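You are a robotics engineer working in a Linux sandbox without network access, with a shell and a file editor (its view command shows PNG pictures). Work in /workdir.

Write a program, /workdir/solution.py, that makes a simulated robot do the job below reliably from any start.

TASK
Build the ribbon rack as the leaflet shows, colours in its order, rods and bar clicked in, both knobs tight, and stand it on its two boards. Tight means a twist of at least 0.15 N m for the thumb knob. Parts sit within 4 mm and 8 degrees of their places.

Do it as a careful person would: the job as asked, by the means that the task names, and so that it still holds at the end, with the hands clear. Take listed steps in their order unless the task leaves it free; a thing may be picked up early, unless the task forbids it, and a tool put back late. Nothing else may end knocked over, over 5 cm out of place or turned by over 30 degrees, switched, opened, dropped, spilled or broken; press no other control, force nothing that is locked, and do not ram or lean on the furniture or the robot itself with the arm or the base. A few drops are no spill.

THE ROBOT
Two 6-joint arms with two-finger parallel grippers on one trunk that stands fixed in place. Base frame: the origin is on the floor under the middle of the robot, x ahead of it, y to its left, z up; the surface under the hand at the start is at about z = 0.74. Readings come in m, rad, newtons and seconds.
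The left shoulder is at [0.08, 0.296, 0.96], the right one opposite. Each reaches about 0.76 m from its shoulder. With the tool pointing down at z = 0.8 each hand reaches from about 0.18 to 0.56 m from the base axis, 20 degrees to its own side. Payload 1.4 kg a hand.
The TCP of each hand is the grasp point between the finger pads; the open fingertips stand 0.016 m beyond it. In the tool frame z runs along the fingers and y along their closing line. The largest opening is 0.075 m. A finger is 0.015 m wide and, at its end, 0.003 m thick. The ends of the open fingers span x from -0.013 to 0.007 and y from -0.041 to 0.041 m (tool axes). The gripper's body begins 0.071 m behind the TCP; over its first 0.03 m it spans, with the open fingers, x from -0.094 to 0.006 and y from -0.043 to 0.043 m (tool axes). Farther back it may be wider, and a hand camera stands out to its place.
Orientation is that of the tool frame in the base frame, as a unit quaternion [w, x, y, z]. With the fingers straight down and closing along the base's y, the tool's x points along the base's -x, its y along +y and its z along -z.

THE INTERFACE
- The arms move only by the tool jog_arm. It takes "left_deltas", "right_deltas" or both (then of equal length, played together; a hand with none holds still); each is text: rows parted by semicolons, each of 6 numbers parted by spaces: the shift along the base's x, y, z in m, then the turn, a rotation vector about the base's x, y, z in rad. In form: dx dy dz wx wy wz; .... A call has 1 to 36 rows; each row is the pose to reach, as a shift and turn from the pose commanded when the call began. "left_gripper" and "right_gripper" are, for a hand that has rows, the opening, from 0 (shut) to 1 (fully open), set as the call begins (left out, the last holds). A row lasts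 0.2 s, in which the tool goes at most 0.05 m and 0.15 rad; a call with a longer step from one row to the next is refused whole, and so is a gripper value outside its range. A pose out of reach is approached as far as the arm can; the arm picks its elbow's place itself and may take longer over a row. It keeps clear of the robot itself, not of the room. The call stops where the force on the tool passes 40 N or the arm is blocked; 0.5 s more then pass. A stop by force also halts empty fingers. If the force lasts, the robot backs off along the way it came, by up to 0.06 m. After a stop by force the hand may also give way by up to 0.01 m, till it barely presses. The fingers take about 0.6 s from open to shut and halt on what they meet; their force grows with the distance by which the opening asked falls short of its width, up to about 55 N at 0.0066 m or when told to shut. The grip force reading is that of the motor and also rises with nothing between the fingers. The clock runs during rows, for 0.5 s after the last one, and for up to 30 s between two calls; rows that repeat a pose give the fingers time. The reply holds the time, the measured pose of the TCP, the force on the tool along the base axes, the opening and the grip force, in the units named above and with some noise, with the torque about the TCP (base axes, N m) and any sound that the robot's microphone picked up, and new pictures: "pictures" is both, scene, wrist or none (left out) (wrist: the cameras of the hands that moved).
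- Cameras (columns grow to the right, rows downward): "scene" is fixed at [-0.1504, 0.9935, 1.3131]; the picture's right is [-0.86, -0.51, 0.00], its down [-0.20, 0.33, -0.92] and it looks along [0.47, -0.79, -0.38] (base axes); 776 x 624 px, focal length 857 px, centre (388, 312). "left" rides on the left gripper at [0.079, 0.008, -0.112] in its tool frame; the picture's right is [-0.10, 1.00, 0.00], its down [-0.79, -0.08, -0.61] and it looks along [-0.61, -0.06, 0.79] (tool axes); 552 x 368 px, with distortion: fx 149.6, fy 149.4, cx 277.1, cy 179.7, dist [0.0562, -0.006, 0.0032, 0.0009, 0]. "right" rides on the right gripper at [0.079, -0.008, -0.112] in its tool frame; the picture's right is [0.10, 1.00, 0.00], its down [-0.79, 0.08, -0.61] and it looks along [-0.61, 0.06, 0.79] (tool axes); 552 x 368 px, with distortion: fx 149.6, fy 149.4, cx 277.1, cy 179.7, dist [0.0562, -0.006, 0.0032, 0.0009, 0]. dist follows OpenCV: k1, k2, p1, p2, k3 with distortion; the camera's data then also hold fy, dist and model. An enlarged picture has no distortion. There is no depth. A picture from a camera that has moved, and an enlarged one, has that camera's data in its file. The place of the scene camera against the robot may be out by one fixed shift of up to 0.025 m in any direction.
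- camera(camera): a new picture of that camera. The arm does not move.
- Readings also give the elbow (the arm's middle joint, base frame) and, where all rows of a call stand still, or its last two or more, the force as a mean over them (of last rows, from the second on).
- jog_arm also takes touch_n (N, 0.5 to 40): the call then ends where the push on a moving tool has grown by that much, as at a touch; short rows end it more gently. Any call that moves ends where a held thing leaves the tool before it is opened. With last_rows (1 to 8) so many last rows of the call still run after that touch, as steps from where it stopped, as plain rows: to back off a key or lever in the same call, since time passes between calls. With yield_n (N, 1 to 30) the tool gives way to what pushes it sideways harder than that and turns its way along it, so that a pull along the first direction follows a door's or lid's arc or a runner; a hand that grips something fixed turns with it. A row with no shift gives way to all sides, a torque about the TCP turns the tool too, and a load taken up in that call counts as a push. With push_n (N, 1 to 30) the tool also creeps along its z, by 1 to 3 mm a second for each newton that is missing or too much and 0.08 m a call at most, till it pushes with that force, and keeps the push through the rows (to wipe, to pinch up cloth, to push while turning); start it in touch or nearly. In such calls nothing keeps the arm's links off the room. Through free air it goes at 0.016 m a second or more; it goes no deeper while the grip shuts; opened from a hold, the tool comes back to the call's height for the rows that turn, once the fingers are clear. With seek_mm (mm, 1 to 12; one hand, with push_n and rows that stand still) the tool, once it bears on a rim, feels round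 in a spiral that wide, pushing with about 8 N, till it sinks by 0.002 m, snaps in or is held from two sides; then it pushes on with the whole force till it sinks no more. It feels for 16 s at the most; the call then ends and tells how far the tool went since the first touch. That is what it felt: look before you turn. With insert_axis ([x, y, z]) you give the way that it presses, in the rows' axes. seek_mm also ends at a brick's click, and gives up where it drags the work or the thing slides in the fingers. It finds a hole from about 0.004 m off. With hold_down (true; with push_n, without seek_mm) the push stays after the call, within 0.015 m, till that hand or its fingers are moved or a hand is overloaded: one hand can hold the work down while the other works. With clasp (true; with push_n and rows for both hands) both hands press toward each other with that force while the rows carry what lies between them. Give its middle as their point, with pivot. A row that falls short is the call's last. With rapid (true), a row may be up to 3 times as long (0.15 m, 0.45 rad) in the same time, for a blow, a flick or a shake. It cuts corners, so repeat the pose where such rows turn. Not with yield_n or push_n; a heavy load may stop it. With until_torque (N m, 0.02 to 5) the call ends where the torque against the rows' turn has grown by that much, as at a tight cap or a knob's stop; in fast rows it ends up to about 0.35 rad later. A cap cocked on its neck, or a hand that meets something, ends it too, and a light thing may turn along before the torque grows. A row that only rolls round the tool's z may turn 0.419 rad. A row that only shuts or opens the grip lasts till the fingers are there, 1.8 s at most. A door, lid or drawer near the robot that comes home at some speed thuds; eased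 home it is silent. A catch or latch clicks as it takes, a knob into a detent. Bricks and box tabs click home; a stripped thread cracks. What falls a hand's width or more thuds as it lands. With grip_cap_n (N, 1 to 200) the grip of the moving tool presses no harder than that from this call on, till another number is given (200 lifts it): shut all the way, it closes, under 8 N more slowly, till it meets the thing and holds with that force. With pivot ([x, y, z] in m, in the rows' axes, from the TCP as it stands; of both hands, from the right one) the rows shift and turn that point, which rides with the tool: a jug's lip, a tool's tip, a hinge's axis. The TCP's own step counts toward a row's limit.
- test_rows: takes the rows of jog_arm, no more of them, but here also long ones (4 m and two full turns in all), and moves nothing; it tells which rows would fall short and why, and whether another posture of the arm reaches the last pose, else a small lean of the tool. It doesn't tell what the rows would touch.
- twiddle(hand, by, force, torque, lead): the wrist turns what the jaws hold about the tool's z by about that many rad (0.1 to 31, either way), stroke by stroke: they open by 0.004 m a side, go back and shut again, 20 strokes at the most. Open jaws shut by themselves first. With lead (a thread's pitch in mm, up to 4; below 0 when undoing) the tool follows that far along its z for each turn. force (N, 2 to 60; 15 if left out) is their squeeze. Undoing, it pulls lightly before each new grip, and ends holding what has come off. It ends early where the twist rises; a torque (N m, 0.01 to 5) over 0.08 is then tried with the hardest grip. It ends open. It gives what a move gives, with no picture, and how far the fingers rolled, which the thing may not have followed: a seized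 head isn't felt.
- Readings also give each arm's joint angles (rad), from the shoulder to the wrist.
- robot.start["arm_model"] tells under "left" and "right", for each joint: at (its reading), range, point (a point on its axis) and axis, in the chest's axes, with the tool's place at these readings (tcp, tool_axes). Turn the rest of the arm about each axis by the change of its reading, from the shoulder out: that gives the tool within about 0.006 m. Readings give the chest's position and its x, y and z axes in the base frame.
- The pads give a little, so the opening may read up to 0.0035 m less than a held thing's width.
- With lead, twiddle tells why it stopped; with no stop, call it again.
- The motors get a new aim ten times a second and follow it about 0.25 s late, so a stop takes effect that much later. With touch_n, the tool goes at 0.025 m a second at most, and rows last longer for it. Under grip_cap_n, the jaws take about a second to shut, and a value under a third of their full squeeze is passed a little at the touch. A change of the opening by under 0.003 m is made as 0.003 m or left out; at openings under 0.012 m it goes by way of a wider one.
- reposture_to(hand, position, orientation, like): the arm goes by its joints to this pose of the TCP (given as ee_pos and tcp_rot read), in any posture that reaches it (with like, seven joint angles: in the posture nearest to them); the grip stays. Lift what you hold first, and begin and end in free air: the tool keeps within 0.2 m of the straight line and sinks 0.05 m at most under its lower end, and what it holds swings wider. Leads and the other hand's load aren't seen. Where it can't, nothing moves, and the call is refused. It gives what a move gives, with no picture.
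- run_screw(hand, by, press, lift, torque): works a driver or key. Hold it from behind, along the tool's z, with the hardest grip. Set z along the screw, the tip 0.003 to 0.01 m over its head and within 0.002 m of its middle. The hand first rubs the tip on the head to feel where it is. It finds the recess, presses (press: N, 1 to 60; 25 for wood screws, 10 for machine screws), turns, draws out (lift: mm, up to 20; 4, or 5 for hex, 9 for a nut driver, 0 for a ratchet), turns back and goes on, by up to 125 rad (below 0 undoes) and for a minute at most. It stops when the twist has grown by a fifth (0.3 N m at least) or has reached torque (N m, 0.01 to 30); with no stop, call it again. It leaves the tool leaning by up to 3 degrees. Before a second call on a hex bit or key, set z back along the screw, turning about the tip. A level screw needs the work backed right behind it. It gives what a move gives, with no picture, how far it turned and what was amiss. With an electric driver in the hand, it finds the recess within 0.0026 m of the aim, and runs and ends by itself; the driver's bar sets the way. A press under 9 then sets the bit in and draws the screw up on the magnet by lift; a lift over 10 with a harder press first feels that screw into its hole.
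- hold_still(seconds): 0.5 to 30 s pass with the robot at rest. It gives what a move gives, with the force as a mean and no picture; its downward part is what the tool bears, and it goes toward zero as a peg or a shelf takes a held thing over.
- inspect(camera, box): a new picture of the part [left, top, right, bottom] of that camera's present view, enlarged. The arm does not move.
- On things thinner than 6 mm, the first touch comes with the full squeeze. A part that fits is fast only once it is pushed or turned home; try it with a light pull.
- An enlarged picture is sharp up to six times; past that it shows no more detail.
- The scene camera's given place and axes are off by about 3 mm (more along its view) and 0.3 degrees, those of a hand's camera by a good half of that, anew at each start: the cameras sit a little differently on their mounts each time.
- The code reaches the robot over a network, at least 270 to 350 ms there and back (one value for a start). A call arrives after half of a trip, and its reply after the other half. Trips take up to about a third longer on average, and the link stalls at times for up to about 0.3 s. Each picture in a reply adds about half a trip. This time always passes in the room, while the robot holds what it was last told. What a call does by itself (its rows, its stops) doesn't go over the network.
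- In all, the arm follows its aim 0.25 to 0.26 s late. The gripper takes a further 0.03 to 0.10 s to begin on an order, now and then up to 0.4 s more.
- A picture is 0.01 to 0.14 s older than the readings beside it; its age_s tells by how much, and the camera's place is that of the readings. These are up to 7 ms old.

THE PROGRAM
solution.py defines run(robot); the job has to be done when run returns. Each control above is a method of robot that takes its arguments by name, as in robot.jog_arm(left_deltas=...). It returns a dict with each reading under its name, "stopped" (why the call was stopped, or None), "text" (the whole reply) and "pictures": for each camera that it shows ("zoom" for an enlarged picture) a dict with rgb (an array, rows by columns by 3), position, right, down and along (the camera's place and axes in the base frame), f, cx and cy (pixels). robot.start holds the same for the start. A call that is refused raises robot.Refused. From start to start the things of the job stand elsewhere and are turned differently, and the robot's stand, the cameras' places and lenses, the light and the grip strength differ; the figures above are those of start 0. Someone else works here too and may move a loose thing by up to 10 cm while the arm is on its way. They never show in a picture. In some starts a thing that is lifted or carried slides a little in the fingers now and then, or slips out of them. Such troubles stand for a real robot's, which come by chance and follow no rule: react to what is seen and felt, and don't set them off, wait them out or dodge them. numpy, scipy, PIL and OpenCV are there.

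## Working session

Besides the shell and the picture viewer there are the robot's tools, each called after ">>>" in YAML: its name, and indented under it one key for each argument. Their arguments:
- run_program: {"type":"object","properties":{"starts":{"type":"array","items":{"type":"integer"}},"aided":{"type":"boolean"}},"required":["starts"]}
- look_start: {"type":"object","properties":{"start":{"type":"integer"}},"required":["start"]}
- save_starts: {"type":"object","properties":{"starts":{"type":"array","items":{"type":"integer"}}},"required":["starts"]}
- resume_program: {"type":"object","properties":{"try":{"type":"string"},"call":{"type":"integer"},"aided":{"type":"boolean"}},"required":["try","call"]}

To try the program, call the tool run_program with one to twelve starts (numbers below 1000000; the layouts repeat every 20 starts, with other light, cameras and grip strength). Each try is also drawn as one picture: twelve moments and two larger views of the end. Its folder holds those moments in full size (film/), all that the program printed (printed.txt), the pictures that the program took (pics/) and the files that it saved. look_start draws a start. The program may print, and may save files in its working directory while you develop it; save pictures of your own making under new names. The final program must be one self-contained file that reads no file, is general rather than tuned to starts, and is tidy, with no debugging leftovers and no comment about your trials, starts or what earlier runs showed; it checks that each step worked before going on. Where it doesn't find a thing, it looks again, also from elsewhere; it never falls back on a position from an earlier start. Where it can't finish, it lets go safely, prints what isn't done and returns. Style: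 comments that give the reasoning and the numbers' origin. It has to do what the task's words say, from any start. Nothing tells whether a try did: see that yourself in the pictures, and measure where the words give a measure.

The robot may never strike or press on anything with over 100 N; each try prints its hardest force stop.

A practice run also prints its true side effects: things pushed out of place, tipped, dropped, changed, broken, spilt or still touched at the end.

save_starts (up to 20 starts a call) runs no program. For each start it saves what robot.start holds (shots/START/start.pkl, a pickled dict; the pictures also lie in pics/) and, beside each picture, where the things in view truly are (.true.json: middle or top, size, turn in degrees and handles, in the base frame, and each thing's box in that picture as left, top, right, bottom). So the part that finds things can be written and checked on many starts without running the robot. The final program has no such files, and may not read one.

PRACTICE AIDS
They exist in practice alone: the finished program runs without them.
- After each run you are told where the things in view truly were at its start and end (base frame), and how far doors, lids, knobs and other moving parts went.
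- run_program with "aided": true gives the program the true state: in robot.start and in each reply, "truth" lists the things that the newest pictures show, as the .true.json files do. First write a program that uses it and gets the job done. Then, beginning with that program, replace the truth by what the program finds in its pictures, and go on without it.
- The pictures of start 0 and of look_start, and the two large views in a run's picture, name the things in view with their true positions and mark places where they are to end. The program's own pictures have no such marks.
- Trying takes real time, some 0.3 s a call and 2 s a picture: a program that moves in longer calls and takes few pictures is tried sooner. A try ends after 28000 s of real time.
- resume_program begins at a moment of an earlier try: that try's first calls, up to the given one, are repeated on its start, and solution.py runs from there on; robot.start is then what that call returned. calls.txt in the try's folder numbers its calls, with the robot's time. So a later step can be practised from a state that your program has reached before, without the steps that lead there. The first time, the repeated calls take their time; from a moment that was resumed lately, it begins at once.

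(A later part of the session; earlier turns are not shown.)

>>> run_program:
  starts: [120,122,123,126,128,132,133,134,135,136,138,139]

```text
start 120: the program ran to its end; ended at 1583 s after 626 calls; force stops 0; side effects: none; picture: runs/042_start120/film.png
truly, at the start (base frame, m): rack end board middle [0.434, 0.013, 0.747], turned 135.0 degrees; closing board middle [0.386, -0.151, 0.751], turned -89.0 degrees; ribbon roll middle [0.354, 0.196, 0.753], turned -91.0 degrees; ribbon roll middle [0.52, 0.277, 0.755], turned -91.0 degrees; ribbon roll middle [0.274, 0.282, 0.756], turned -91.0 degrees; ribbon roll middle [0.436, 0.194, 0.757], turned -91.0 degrees; ribbon roll middle [0.356, 0.28, 0.757], turned -91.0 degrees; ribbon roll middle [0.272, 0.198, 0.756], turned -91.0 degrees; ribbon roll middle [0.438, 0.278, 0.755], turned -91.0 degrees; ribbon roll middle [0.518, 0.193, 0.753], turned -91.0 degrees; reel rod middle [0.533, -0.186, 0.81], turned -89.0 degrees; thumb knob middle [0.399, -0.26, 0.751], turned 70.0 degrees; reel rod middle [0.533, -0.241, 0.81], turned -89.0 degrees; thumb knob middle [0.471, -0.237, 0.751], turned 37.0 degrees; guide bar middle [0.532, -0.131, 0.804], turned -89.0 degrees; reel tray middle [0.396, 0.237, 0.745], turned -91.0 degrees
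truly, at the end (base frame, m): rack end board middle [0.319, 0.059, 0.769], turned 88.0 degrees; closing board middle [0.317, -0.047, 0.769], turned 97.0 degrees; ribbon roll middle [0.303, 0.043, 0.771], turned 178.0 degrees; ribbon roll middle [0.302, 0.023, 0.771], turned 178.0 degrees; ribbon roll middle [0.302, 0.0, 0.771], turned 0.0 degrees; ribbon roll middle [0.301, -0.025, 0.771], turned 178.0 degrees; ribbon roll middle [0.368, 0.038, 0.771], turned 178.0 degrees; ribbon roll middle [0.368, 0.013, 0.771], turned 179.0 degrees; ribbon roll middle [0.367, -0.01, 0.771], turned 178.0 degrees; ribbon roll middle [0.367, -0.03, 0.771], turned 178.0 degrees; reel rod middle [0.367, -0.001, 0.772], turned -1.0 degrees; thumb knob middle [0.3, -0.061, 0.771], turned -1.0 degrees; reel rod middle [0.301, 0.0, 0.772], turned -1.0 degrees; thumb knob middle [0.366, -0.062, 0.771], turned -2.0 degrees; guide bar middle [0.25, 0.007, 0.772], turned -1.0 degrees; reel tray middle [0.396, 0.237, 0.745], turned -91.0 degrees
While putting on the yellow roll: the yellow roll is not where it was.
The rack is built and stands on its boards.

start 122: the program ran to its end; ended at 1553 s after 622 calls; force stops 0; side effects: none; picture: runs/042_start122/film.png
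truly, at the start (base frame, m): rack end board middle [0.512, 0.006, 0.747], turned -83.0 degrees; closing board middle [0.397, -0.19, 0.751], turned -90.0 degrees; ribbon roll middle [0.391, 0.151, 0.753], turned -91.0 degrees; ribbon roll middle [0.556, 0.232, 0.755], turned -91.0 degrees; ribbon roll middle [0.31, 0.237, 0.756], turned -91.0 degrees; ribbon roll middle [0.473, 0.15, 0.757], turned -91.0 degrees; ribbon roll middle [0.392, 0.235, 0.757], turned -91.0 degrees; ribbon roll middle [0.309, 0.153, 0.756], turned -91.0 degrees; ribbon roll middle [0.474, 0.234, 0.755], turned -91.0 degrees; ribbon roll middle [0.555, 0.148, 0.753], turned -91.0 degrees; reel rod middle [0.543, -0.227, 0.81], turned -90.0 degrees; thumb knob middle [0.476, -0.271, 0.751], turned 93.0 degrees; reel rod middle [0.543, -0.282, 0.81], turned -90.0 degrees; thumb knob middle [0.347, -0.383, 0.747], turned 63.0 degrees; guide bar middle [0.543, -0.172, 0.804], turned -90.0 degrees; nylon washer middle [0.555, 0.555, 0.754], turned -90.0 degrees
truly, at the end (base frame, m): rack end board middle [0.321, 0.067, 0.769], turned 11.0 degrees; closing board middle [0.323, -0.039, 0.769], turned 177.0 degrees; ribbon roll middle [0.305, 0.051, 0.772], turned -179.0 degrees; ribbon roll middle [0.306, 0.031, 0.772], turned -179.0 degrees; ribbon roll middle [0.306, 0.008, 0.772], turned 179.0 degrees; ribbon roll middle [0.307, -0.017, 0.772], turned -179.0 degrees; ribbon roll middle [0.372, 0.048, 0.772], turned -179.0 degrees; ribbon roll middle [0.372, 0.023, 0.772], turned -178.0 degrees; ribbon roll middle [0.373, 0.0, 0.772], turned -179.0 degrees; ribbon roll middle [0.373, -0.02, 0.772], turned -179.0 degrees; reel rod middle [0.372, 0.009, 0.773], turned 1.0 degrees; thumb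 knob middle [0.374, -0.052, 0.772], turned -179.0 degrees; reel rod middle [0.306, 0.007, 0.772], turned 1.0 degrees; thumb knob middle [0.308, -0.054, 0.772], turned 1.0 degrees; guide bar middle [0.254, 0.012, 0.772], turned 1.0 degrees; rod tray middle [0.431, -0.227, 0.749], turned -90.0 degrees
The rack is built and stands on its boards.

start 123: the program ran to its end; ended at 1673 s after 658 calls; force stops 0; side effects: none; picture: runs/042_start123/film.png
truly, at the start (base frame, m): rack end board middle [0.451, 0.091, 0.747], turned 31.0 degrees; closing board middle [0.361, -0.098, 0.751], turned -90.0 degrees; ribbon roll middle [0.361, 0.251, 0.753], turned -87.0 degrees; ribbon roll middle [0.52, 0.344, 0.755], turned -87.0 degrees; ribbon roll middle [0.274, 0.33, 0.756], turned -87.0 degrees; ribbon roll middle [0.443, 0.255, 0.757], turned -87.0 degrees; ribbon roll middle [0.356, 0.335, 0.757], turned -87.0 degrees; ribbon roll middle [0.279, 0.246, 0.756], turned -87.0 degrees; ribbon roll middle [0.438, 0.339, 0.755], turned -87.0 degrees; ribbon roll middle [0.524, 0.26, 0.753], turned -87.0 degrees; reel rod middle [0.506, -0.135, 0.81], turned -90.0 degrees; thumb knob middle [0.331, -0.195, 0.751], turned 126.0 degrees; reel rod middle [0.506, -0.19, 0.81], turned -90.0 degrees; thumb knob middle [0.457, -0.189, 0.751], turned -172.0 degrees; guide bar middle [0.507, -0.08, 0.804], turned -90.0 degrees; reel tray middle [0.399, 0.295, 0.745], turned -87.0 degrees
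truly, at the end (base frame, m): rack end board middle [0.317, 0.092, 0.769], turned 65.0 degrees; closing board middle [0.315, -0.014, 0.769], turned 176.0 degrees; ribbon roll middle [0.301, 0.076, 0.771], turned 179.0 degrees; ribbon roll middle [0.301, 0.056, 0.771], turned 179.0 degrees; ribbon roll middle [0.3, 0.033, 0.771], turned 179.0 degrees; ribbon roll middle [0.3, 0.008, 0.771], turned 179.0 degrees; ribbon roll middle [0.367, 0.071, 0.771], turned 179.0 degrees; ribbon roll middle [0.366, 0.046, 0.771], turned -1.0 degrees; ribbon roll middle [0.366, 0.023, 0.771], turned 179.0 degrees; ribbon roll middle [0.366, 0.003, 0.771], turned 179.0 degrees; reel rod middle [0.3, 0.033, 0.772], turned -1.0 degrees; thumb knob middle [0.365, -0.029, 0.772], turned 179.0 degrees; reel rod middle [0.366, 0.032, 0.772], turned -1.0 degrees; thumb knob middle [0.299, -0.028, 0.772], turned 179.0 degrees; guide bar middle [0.248, 0.04, 0.772], turned -1.0 degrees; reel tray middle [0.399, 0.295, 0.745], turned -87.0 degrees
The rack is built and stands on its boards.

start 126: the program ran to its end; ended at 1481 s after 594 calls; force stops 0; side effects: none; picture: runs/042_start126/film.png
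truly, at the start (base frame, m): rack end board middle [0.327, -0.006, 0.747], turned -139.0 degrees; closing board middle [0.288, -0.175, 0.751], turned -90.0 degrees; ribbon roll middle [0.303, 0.181, 0.753], turned -85.0 degrees; ribbon roll middle [0.458, 0.28, 0.755], turned -85.0 degrees; ribbon roll middle [0.213, 0.257, 0.756], turned -85.0 degrees; ribbon roll middle [0.384, 0.189, 0.757], turned -85.0 degrees; ribbon roll middle [0.295, 0.265, 0.757], turned -85.0 degrees; ribbon roll middle [0.221, 0.173, 0.756], turned -85.0 degrees; ribbon roll middle [0.376, 0.272, 0.755], turned -85.0 degrees; ribbon roll middle [0.466, 0.196, 0.753], turned -85.0 degrees; reel rod middle [0.434, -0.212, 0.81], turned -90.0 degrees; thumb knob middle [0.361, -0.25, 0.751], turned 59.0 degrees; reel rod middle [0.434, -0.267, 0.81], turned -90.0 degrees; thumb knob middle [0.256, -0.36, 0.747], turned -178.0 degrees; guide bar middle [0.434, -0.157, 0.804], turned -90.0 degrees; reel tray middle [0.34, 0.227, 0.745], turned -85.0 degrees
truly, at the end (base frame, m): rack end board middle [0.326, 0.062, 0.769], turned 90.0 degrees; closing board middle [0.328, -0.044, 0.769], turned 128.0 degrees; ribbon roll middle [0.311, 0.045, 0.771], turned 4.0 degrees; ribbon roll middle [0.311, 0.025, 0.771], turned -180.0 degrees; ribbon roll middle [0.311, 0.002, 0.771], turned -179.0 degrees; ribbon roll middle [0.311, -0.023, 0.771], turned -180.0 degrees; ribbon roll middle [0.376, 0.042, 0.771], turned -179.0 degrees; ribbon roll middle [0.377, 0.017, 0.771], turned 1.0 degrees; ribbon roll middle [0.377, -0.006, 0.771], turned -180.0 degrees; ribbon roll middle [0.377, -0.026, 0.771], turned -180.0 degrees; reel rod middle [0.377, 0.003, 0.772], turned 1.0 degrees; thumb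 knob middle [0.312, -0.059, 0.772], turned 0.0 degrees; reel rod middle [0.311, 0.002, 0.772], turned 1.0 degrees; thumb knob middle [0.378, -0.058, 0.772], turned -179.0 degrees; guide bar middle [0.259, 0.008, 0.772], turned 1.0 degrees; thumb nut middle [0.457, 0.563, 0.75], turned -90.0 degrees
The rack is built and stands on its boards.

start 128: the program ran to its end; ended at 1640 s after 656 calls; force stops 0; side effects: none; picture: runs/042_start128/film.png
truly, at the start (base frame, m): rack end board middle [0.405, 0.016, 0.747], turned -105.0 degrees; closing board middle [0.38, -0.126, 0.751], turned -99.0 degrees; ribbon roll middle [0.351, 0.193, 0.753], turned -94.0 degrees; ribbon roll middle [0.521, 0.264, 0.755], turned -94.0 degrees; ribbon roll middle [0.276, 0.283, 0.756], turned -94.0 degrees; ribbon roll middle [0.433, 0.187, 0.757], turned -94.0 degrees; ribbon roll middle [0.357, 0.277, 0.757], turned -94.0 degrees; ribbon roll middle [0.269, 0.199, 0.756], turned -94.0 degrees; ribbon roll middle [0.439, 0.27, 0.755], turned -94.0 degrees; ribbon roll middle [0.514, 0.18, 0.753], turned -94.0 degrees; reel rod middle [0.518, -0.186, 0.81], turned -99.0 degrees; thumb knob middle [0.407, -0.242, 0.751], turned 146.0 degrees; reel rod middle [0.509, -0.24, 0.81], turned -99.0 degrees; thumb knob middle [0.281, -0.351, 0.747], turned -138.0 degrees; guide bar middle [0.527, -0.132, 0.804], turned -99.0 degrees; rod tray middle [0.408, -0.168, 0.749], turned -99.0 degrees
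truly, at the end (base frame, m): rack end board middle [0.325, 0.079, 0.769], turned 89.0 degrees; closing board middle [0.325, -0.027, 0.769], turned 93.0 degrees; ribbon roll middle [0.309, 0.063, 0.771], turned 179.0 degrees; ribbon roll middle [0.309, 0.043, 0.771], turned 179.0 degrees; ribbon roll middle [0.308, 0.02, 0.771], turned 180.0 degrees; ribbon roll middle [0.308, -0.005, 0.771], turned 179.0 degrees; ribbon roll middle [0.375, 0.058, 0.771], turned 179.0 degrees; ribbon roll middle [0.374, 0.032, 0.771], turned 177.0 degrees; ribbon roll middle [0.374, 0.009, 0.771], turned 179.0 degrees; ribbon roll middle [0.374, -0.012, 0.771], turned 179.0 degrees; reel rod middle [0.308, 0.019, 0.772], turned 0.0 degrees; thumb knob middle [0.308, -0.042, 0.771], turned -178.0 degrees; reel rod middle [0.374, 0.019, 0.772], turned 0.0 degrees; thumb knob middle [0.374, -0.042, 0.771], turned 0.0 degrees; guide bar middle [0.256, 0.026, 0.772], turned 0.0 degrees; reel tray middle [0.395, 0.232, 0.745], turned -94.0 degrees
While putting on the green roll: the green roll is not where it was.
The rack is built and stands on its boards.

start 132: the program ran to its end; ended at 1714 s after 670 calls; force stops 0; side effects: none; picture: runs/042_start132/film.png
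truly, at the start (base frame, m): rack end board middle [0.38, -0.046, 0.747], turned 108.0 degrees; closing board middle [0.351, -0.218, 0.751], turned -94.0 degrees; ribbon roll middle [0.344, 0.117, 0.753], turned -92.0 degrees; ribbon roll middle [0.511, 0.194, 0.755], turned -92.0 degrees; ribbon roll middle [0.265, 0.204, 0.756], turned -92.0 degrees; ribbon roll middle [0.426, 0.113, 0.757], turned -92.0 degrees; ribbon roll middle [0.347, 0.201, 0.757], turned -92.0 degrees; ribbon roll middle [0.262, 0.12, 0.756], turned -92.0 degrees; ribbon roll middle [0.429, 0.197, 0.755], turned -92.0 degrees; ribbon roll middle [0.508, 0.11, 0.753], turned -92.0 degrees; reel rod middle [0.495, -0.265, 0.81], turned -94.0 degrees; thumb knob middle [0.543, -0.44, 0.747], turned 160.0 degrees; reel rod middle [0.491, -0.32, 0.81], turned -94.0 degrees; thumb knob middle [0.412, -0.464, 0.747], turned -131.0 degrees; guide bar middle [0.498, -0.21, 0.804], turned -94.0 degrees; reel tray middle [0.387, 0.157, 0.745], turned -92.0 degrees
truly, at the end (base frame, m): rack end board middle [0.317, 0.038, 0.769], turned 93.0 degrees; closing board middle [0.318, -0.068, 0.769], turned 89.0 degrees; ribbon roll middle [0.301, 0.022, 0.771], turned 178.0 degrees; ribbon roll middle [0.301, 0.002, 0.771], turned 179.0 degrees; ribbon roll middle [0.301, -0.021, 0.771], turned 1.0 degrees; ribbon roll middle [0.301, -0.046, 0.771], turned 178.0 degrees; ribbon roll middle [0.367, 0.018, 0.771], turned 179.0 degrees; ribbon roll middle [0.368, -0.007, 0.771], turned 0.0 degrees; ribbon roll middle [0.367, -0.03, 0.771], turned 179.0 degrees; ribbon roll middle [0.367, -0.05, 0.771], turned 179.0 degrees; reel rod middle [0.301, -0.021, 0.772], turned 0.0 degrees; thumb knob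 middle [0.301, -0.082, 0.771], turned 180.0 degrees; reel rod middle [0.367, -0.021, 0.772], turned 0.0 degrees; thumb knob middle [0.367, -0.082, 0.771], turned 3.0 degrees; guide bar middle [0.249, -0.014, 0.772], turned 0.0 degrees; rod tray middle [0.383, -0.258, 0.749], turned -94.0 degrees
While laying the teal board: the teal board is not in the fingers.
The rack is built and stands on its boards.

start 133: the program ran to its end; ended at 1538 s after 609 calls; force stops 0; side effects: none; picture: runs/042_start133/film.png
truly, at the start (base frame, m): rack end board middle [0.484, -0.035, 0.747], turned 158.0 degrees; closing board middle [0.333, -0.197, 0.751], turned -89.0 degrees; ribbon roll middle [0.348, 0.137, 0.753], turned -92.0 degrees; ribbon roll middle [0.515, 0.214, 0.755], turned -92.0 degrees; ribbon roll middle [0.269, 0.225, 0.756], turned -92.0 degrees; ribbon roll middle [0.429, 0.134, 0.757], turned -92.0 degrees; ribbon roll middle [0.351, 0.221, 0.757], turned -92.0 degrees; ribbon roll middle [0.266, 0.141, 0.756], turned -92.0 degrees; ribbon roll middle [0.433, 0.218, 0.755], turned -92.0 degrees; ribbon roll middle [0.511, 0.13, 0.753], turned -92.0 degrees; reel rod middle [0.48, -0.232, 0.81], turned -89.0 degrees; thumb knob middle [0.533, -0.364, 0.747], turned -107.0 degrees; reel rod middle [0.481, -0.287, 0.81], turned -89.0 degrees; thumb knob middle [0.436, -0.414, 0.747], turned 35.0 degrees; guide bar middle [0.479, -0.177, 0.804], turned -89.0 degrees; reel tray middle [0.39, 0.177, 0.745], turned -92.0 degrees
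truly, at the end (base frame, m): rack end board middle [0.322, 0.058, 0.769], turned 12.0 degrees; closing board middle [0.323, -0.048, 0.769], turned 179.0 degrees; ribbon roll middle [0.306, 0.042, 0.771], turned -179.0 degrees; ribbon roll middle [0.307, 0.022, 0.771], turned -179.0 degrees; ribbon roll middle [0.307, -0.002, 0.772], turned 1.0 degrees; ribbon roll middle [0.307, -0.028, 0.772], turned -179.0 degrees; ribbon roll middle [0.372, 0.039, 0.772], turned -179.0 degrees; ribbon roll middle [0.373, 0.014, 0.772], turned 1.0 degrees; ribbon roll middle [0.373, -0.009, 0.772], turned -179.0 degrees; ribbon roll middle [0.373, -0.029, 0.772], turned -179.0 degrees; reel rod middle [0.307, -0.001, 0.772], turned 1.0 degrees; thumb knob middle [0.307, -0.062, 0.772], turned -179.0 degrees; reel rod middle [0.373, -0.001, 0.772], turned 1.0 degrees; thumb knob middle [0.373, -0.061, 0.772], turned 1.0 degrees; guide bar middle [0.255, 0.005, 0.772], turned 1.0 degrees; rod tray middle [0.368, -0.234, 0.749], turned -89.0 degrees
The rack is built and stands on its boards.

start 134: the program ran to its end; ended at 1508 s after 598 calls; force stops 0; side effects: none; picture: runs/042_start134/film.png
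truly, at the start (base frame, m): rack end board middle [0.343, 0.007, 0.747], turned -67.0 degrees; closing board middle [0.307, -0.209, 0.751], turned -88.0 degrees; ribbon roll middle [0.311, 0.169, 0.753], turned -90.0 degrees; ribbon roll middle [0.475, 0.252, 0.755], turned -90.0 degrees; ribbon roll middle [0.229, 0.253, 0.756], turned -90.0 degrees; ribbon roll middle [0.393, 0.169, 0.757], turned -90.0 degrees; ribbon roll middle [0.311, 0.253, 0.757], turned -90.0 degrees; ribbon roll middle [0.229, 0.169, 0.756], turned -90.0 degrees; ribbon roll middle [0.393, 0.253, 0.755], turned -90.0 degrees; ribbon roll middle [0.475, 0.168, 0.753], turned -90.0 degrees; reel rod middle [0.454, -0.242, 0.81], turned -88.0 degrees; thumb knob middle [0.289, -0.419, 0.747], turned -146.0 degrees; reel rod middle [0.456, -0.297, 0.81], turned -88.0 degrees; thumb knob middle [0.514, -0.342, 0.747], turned -72.0 degrees; guide bar middle [0.453, -0.187, 0.804], turned -88.0 degrees; reel tray middle [0.352, 0.211, 0.745], turned -90.0 degrees
truly, at the end (base frame, m): rack end board middle [0.323, 0.059, 0.769], turned 36.0 degrees; closing board middle [0.321, -0.047, 0.769], turned 177.0 degrees; ribbon roll middle [0.306, 0.043, 0.771], turned 180.0 degrees; ribbon roll middle [0.306, 0.023, 0.771], turned 179.0 degrees; ribbon roll middle [0.306, 0.0, 0.771], turned 179.0 degrees; ribbon roll middle [0.306, -0.025, 0.771], turned 179.0 degrees; ribbon roll middle [0.372, 0.039, 0.771], turned -1.0 degrees; ribbon roll middle [0.372, 0.014, 0.771], turned -1.0 degrees; ribbon roll middle [0.372, -0.009, 0.771], turned 179.0 degrees; ribbon roll middle [0.372, -0.029, 0.771], turned 179.0 degrees; reel rod middle [0.306, 0.0, 0.772], turned -1.0 degrees; thumb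 knob middle [0.371, -0.062, 0.772], turned 0.0 degrees; reel rod middle [0.372, -0.001, 0.772], turned -1.0 degrees; thumb knob middle [0.305, -0.061, 0.772], turned -1.0 degrees; guide bar middle [0.254, 0.007, 0.772], turned -1.0 degrees; thumb nut middle [0.457, 0.513, 0.75], turned -90.0 degrees
The rack is built and stands on its boards.

start 135: the program ran to its end; ended at 1661 s after 644 calls; force stops 0; side effects: none; picture: runs/042_start135/film.png
truly, at the start (base frame, m): rack end board middle [0.404, -0.039, 0.747], turned 79.0 degrees; closing board middle [0.348, -0.168, 0.751], turned -88.0 degrees; ribbon roll middle [0.356, 0.223, 0.753], turned -83.0 degrees; ribbon roll middle [0.508, 0.326, 0.755], turned -83.0 degrees; ribbon roll middle [0.264, 0.296, 0.756], turned -83.0 degrees; ribbon roll middle [0.437, 0.233, 0.757], turned -83.0 degrees; ribbon roll middle [0.345, 0.306, 0.757], turned -83.0 degrees; ribbon roll middle [0.274, 0.212, 0.756], turned -83.0 degrees; ribbon roll middle [0.427, 0.316, 0.755], turned -83.0 degrees; ribbon roll middle [0.518, 0.243, 0.753], turned -83.0 degrees; reel rod middle [0.495, -0.199, 0.81], turned -88.0 degrees; thumb knob middle [0.322, -0.24, 0.751], turned -128.0 degrees; reel rod middle [0.497, -0.254, 0.81], turned -88.0 degrees; thumb knob middle [0.358, -0.369, 0.747], turned 111.0 degrees; guide bar middle [0.493, -0.144, 0.804], turned -88.0 degrees; reel tray middle [0.391, 0.269, 0.745], turned -83.0 degrees
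truly, at the end (base frame, m): rack end board middle [0.329, 0.067, 0.769], turned 89.0 degrees; closing board middle [0.33, -0.039, 0.769], turned 127.0 degrees; ribbon roll middle [0.313, 0.051, 0.771], turned 180.0 degrees; ribbon roll middle [0.314, 0.031, 0.771], turned -180.0 degrees; ribbon roll middle [0.314, 0.008, 0.771], turned 0.0 degrees; ribbon roll middle [0.314, -0.017, 0.771], turned 180.0 degrees; ribbon roll middle [0.379, 0.047, 0.771], turned -180.0 degrees; ribbon roll middle [0.379, 0.022, 0.771], turned 1.0 degrees; ribbon roll middle [0.379, -0.001, 0.771], turned -180.0 degrees; ribbon roll middle [0.38, -0.021, 0.771], turned -180.0 degrees; reel rod middle [0.38, 0.007, 0.772], turned 0.0 degrees; thumb knob middle [0.314, -0.054, 0.771], turned -180.0 degrees; reel rod middle [0.314, 0.007, 0.772], turned 1.0 degrees; thumb knob middle [0.38, -0.053, 0.771], turned -180.0 degrees; guide bar middle [0.262, 0.013, 0.772], turned 0.0 degrees; reel tray middle [0.391, 0.269, 0.745], turned -83.0 degrees
The rack is built and stands on its boards.

start 136: the program ran to its end; ended at 1548 s after 603 calls; force stops 0; side effects: none; picture: runs/042_start136/film.png
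truly, at the start (base frame, m): rack end board middle [0.356, 0.019, 0.747], turned 142.0 degrees; closing board middle [0.316, -0.154, 0.751], turned -92.0 degrees; ribbon roll middle [0.309, 0.216, 0.753], turned -89.0 degrees; ribbon roll middle [0.471, 0.303, 0.755], turned -89.0 degrees; ribbon roll middle [0.225, 0.298, 0.756], turned -89.0 degrees; ribbon roll middle [0.391, 0.217, 0.757], turned -89.0 degrees; ribbon roll middle [0.307, 0.3, 0.757], turned -89.0 degrees; ribbon roll middle [0.227, 0.214, 0.756], turned -89.0 degrees; ribbon roll middle [0.389, 0.301, 0.755], turned -89.0 degrees; ribbon roll middle [0.473, 0.219, 0.753], turned -89.0 degrees; reel rod middle [0.461, -0.196, 0.81], turned -92.0 degrees; thumb knob middle [0.235, -0.332, 0.747], turned -113.0 degrees; reel rod middle [0.459, -0.251, 0.81], turned -92.0 degrees; thumb knob middle [0.25, -0.247, 0.751], turned -73.0 degrees; guide bar middle [0.463, -0.141, 0.804], turned -92.0 degrees; reel tray middle [0.349, 0.259, 0.745], turned -89.0 degrees
truly, at the end (base frame, m): rack end board middle [0.312, 0.064, 0.769], turned 90.0 degrees; closing board middle [0.314, -0.042, 0.769], turned 113.0 degrees; ribbon roll middle [0.297, 0.048, 0.771], turned 180.0 degrees; ribbon roll middle [0.297, 0.028, 0.771], turned -179.0 degrees; ribbon roll middle [0.297, 0.005, 0.771], turned -179.0 degrees; ribbon roll middle [0.297, -0.02, 0.771], turned -180.0 degrees; ribbon roll middle [0.362, 0.045, 0.771], turned -180.0 degrees; ribbon roll middle [0.363, 0.02, 0.771], turned 1.0 degrees; ribbon roll middle [0.363, -0.003, 0.771], turned -179.0 degrees; ribbon roll middle [0.363, -0.023, 0.771], turned -179.0 degrees; reel rod middle [0.363, 0.005, 0.772], turned 1.0 degrees; thumb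 knob middle [0.364, -0.056, 0.771], turned -179.0 degrees; reel rod middle [0.297, 0.004, 0.772], turned 1.0 degrees; thumb knob middle [0.298, -0.056, 0.771], turned -180.0 degrees; guide bar middle [0.245, 0.01, 0.772], turned 1.0 degrees; reel tray middle [0.349, 0.259, 0.745], turned -89.0 degrees
While putting on the yellow roll: the yellow roll is not where it was.
The rack is built and stands on its boards.

start 138: the program ran to its end; ended at 1582 s after 613 calls; force stops 0; side effects: none; picture: runs/042_start138/film.png
truly, at the start (base frame, m): rack end board middle [0.548, -0.035, 0.747], turned -139.0 degrees; closing board middle [0.385, -0.213, 0.751], turned -86.0 degrees; ribbon roll middle [0.407, 0.152, 0.753], turned -84.0 degrees; ribbon roll middle [0.562, 0.252, 0.755], turned -84.0 degrees; ribbon roll middle [0.317, 0.227, 0.756], turned -84.0 degrees; ribbon roll middle [0.489, 0.16, 0.757], turned -84.0 degrees; ribbon roll middle [0.399, 0.235, 0.757], turned -84.0 degrees; ribbon roll middle [0.326, 0.144, 0.756], turned -84.0 degrees; ribbon roll middle [0.48, 0.244, 0.755], turned -84.0 degrees; ribbon roll middle [0.57, 0.168, 0.753], turned -84.0 degrees; reel rod middle [0.533, -0.241, 0.81], turned -86.0 degrees; thumb knob middle [0.396, -0.269, 0.751], turned -94.0 degrees; reel rod middle [0.537, -0.296, 0.81], turned -86.0 degrees; thumb knob middle [0.408, -0.319, 0.751], turned 17.0 degrees; guide bar middle [0.53, -0.186, 0.804], turned -86.0 degrees; reel tray middle [0.444, 0.198, 0.745], turned -84.0 degrees
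truly, at the end (base frame, m): rack end board middle [0.319, 0.059, 0.769], turned 89.0 degrees; closing board middle [0.32, -0.047, 0.769], turned 90.0 degrees; ribbon roll middle [0.303, 0.043, 0.771], turned 177.0 degrees; ribbon roll middle [0.303, 0.023, 0.771], turned 179.0 degrees; ribbon roll middle [0.303, 0.0, 0.771], turned 9.0 degrees; ribbon roll middle [0.303, -0.025, 0.771], turned 179.0 degrees; ribbon roll middle [0.369, 0.039, 0.771], turned 177.0 degrees; ribbon roll middle [0.369, 0.014, 0.771], turned 177.0 degrees; ribbon roll middle [0.369, -0.009, 0.771], turned 179.0 degrees; ribbon roll middle [0.369, -0.029, 0.771], turned 180.0 degrees; reel rod middle [0.303, -0.001, 0.772], turned 0.0 degrees; thumb knob middle [0.303, -0.062, 0.771], turned 1.0 degrees; reel rod middle [0.369, -0.001, 0.772], turned 0.0 degrees; thumb knob middle [0.369, -0.062, 0.771], turned -177.0 degrees; guide bar middle [0.251, 0.005, 0.772], turned 0.0 degrees; rod tray middle [0.421, -0.248, 0.749], turned -86.0 degrees
The rack is built and stands on its boards.

start 139: the program ran to its end; ended at 1603 s after 614 calls; force stops 0; side effects: none; picture: runs/042_start139/film.png
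truly, at the start (base frame, m): rack end board middle [0.391, -0.009, 0.747], turned 35.0 degrees; closing board middle [0.312, -0.179, 0.751], turned -93.0 degrees; ribbon roll middle [0.306, 0.17, 0.753], turned -91.0 degrees; ribbon roll middle [0.472, 0.25, 0.755], turned -91.0 degrees; ribbon roll middle [0.226, 0.256, 0.756], turned -91.0 degrees; ribbon roll middle [0.388, 0.168, 0.757], turned -91.0 degrees; ribbon roll middle [0.308, 0.254, 0.757], turned -91.0 degrees; ribbon roll middle [0.224, 0.172, 0.756], turned -91.0 degrees; ribbon roll middle [0.39, 0.252, 0.755], turned -91.0 degrees; ribbon roll middle [0.47, 0.166, 0.753], turned -91.0 degrees; reel rod middle [0.456, -0.224, 0.81], turned -93.0 degrees; thumb knob middle [0.237, -0.412, 0.747], turned -69.0 degrees; reel rod middle [0.453, -0.279, 0.81], turned -93.0 degrees; thumb knob middle [0.316, -0.369, 0.747], turned 11.0 degrees; guide bar middle [0.459, -0.169, 0.804], turned -93.0 degrees; reel tray middle [0.348, 0.211, 0.745], turned -91.0 degrees
truly, at the end (base frame, m): rack end board middle [0.32, 0.058, 0.769], turned 5.0 degrees; closing board middle [0.319, -0.048, 0.77], turned 177.0 degrees; ribbon roll middle [0.304, 0.042, 0.772], turned 179.0 degrees; ribbon roll middle [0.304, 0.022, 0.772], turned 179.0 degrees; ribbon roll middle [0.303, -0.001, 0.772], turned 179.0 degrees; ribbon roll middle [0.303, -0.026, 0.772], turned 179.0 degrees; ribbon roll middle [0.37, 0.037, 0.772], turned -1.0 degrees; ribbon roll middle [0.37, 0.012, 0.772], turned -1.0 degrees; ribbon roll middle [0.37, -0.011, 0.772], turned 179.0 degrees; ribbon roll middle [0.369, -0.032, 0.772], turned 179.0 degrees; reel rod middle [0.37, -0.003, 0.773], turned -1.0 degrees; thumb knob middle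 [0.303, -0.063, 0.772], turned -1.0 degrees; reel rod middle [0.304, -0.002, 0.772], turned -1.0 degrees; thumb knob middle [0.369, -0.063, 0.773], turned -1.0 degrees; guide bar middle [0.252, 0.005, 0.772], turned -1.0 degrees; thumb nut middle [0.457, 0.513, 0.75], turned -90.0 degrees
The rack is built and stands on its boards.
```

View /workdir/runs/042_start132/film.png

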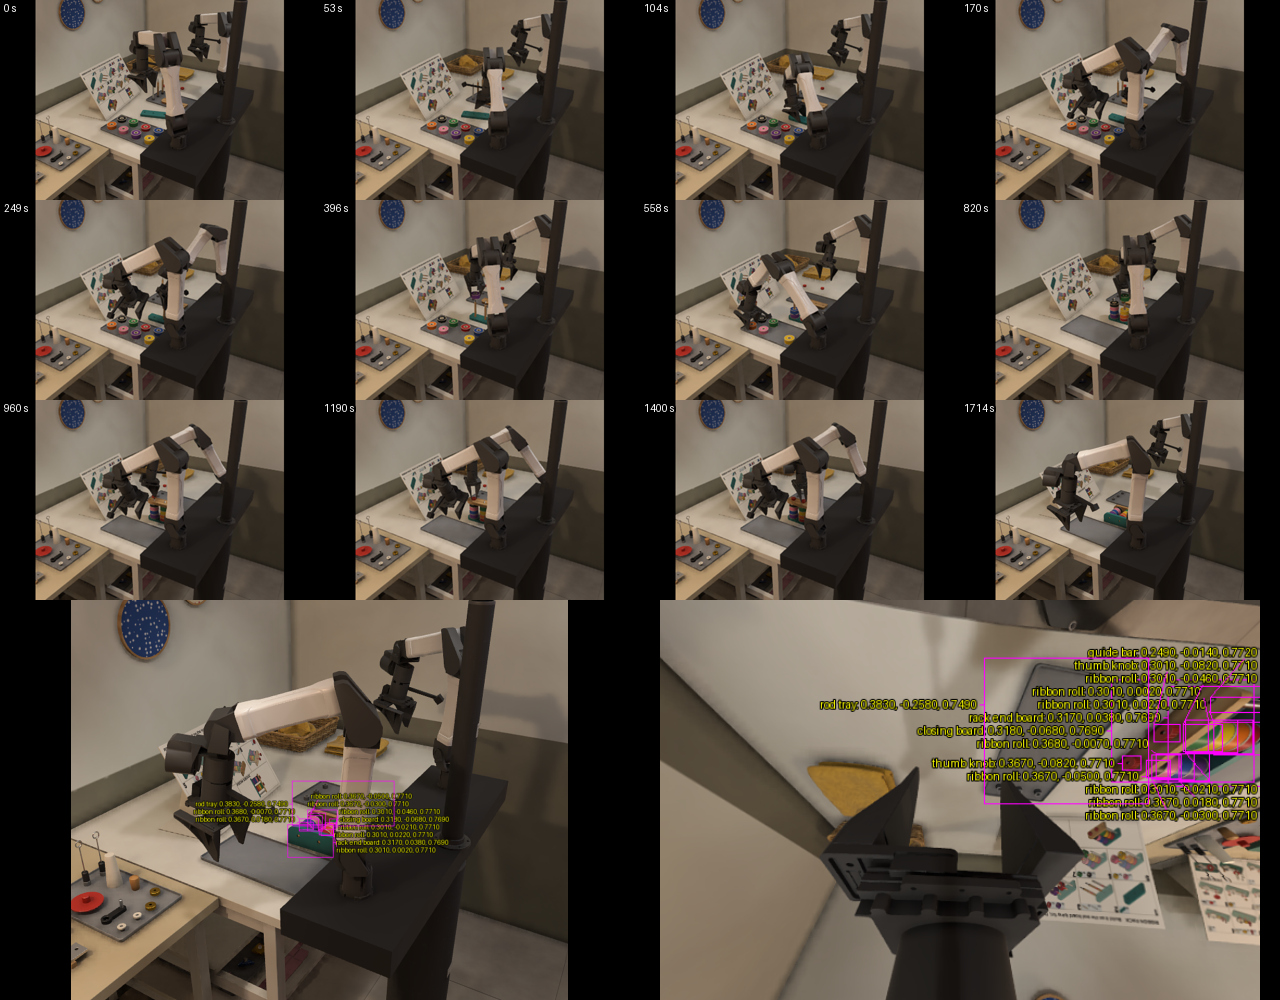

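```bash
cd /workdir && cmp solution.py w/final_042.py && cmp solution.py runs/042_start132/solution.py && echo same && grep -n -i "start [0-9]\|trial run\|earlier run\|debug\|todo\|pickle\|imwrite\|open(" solution.py; grep -n "print(" solution.py; python -c "import solution; print(solution.run)"
```

```text
same
2016:                print(f"While {name}: {mishap}.")
2027:        print("The rack is built and stands on its boards.")
2029:        print(f"Giving up, as {trouble}. Not done: {'; '.join(name for name, _ in undone)}.")
<function run at 0x7f1c9a692e80>
```

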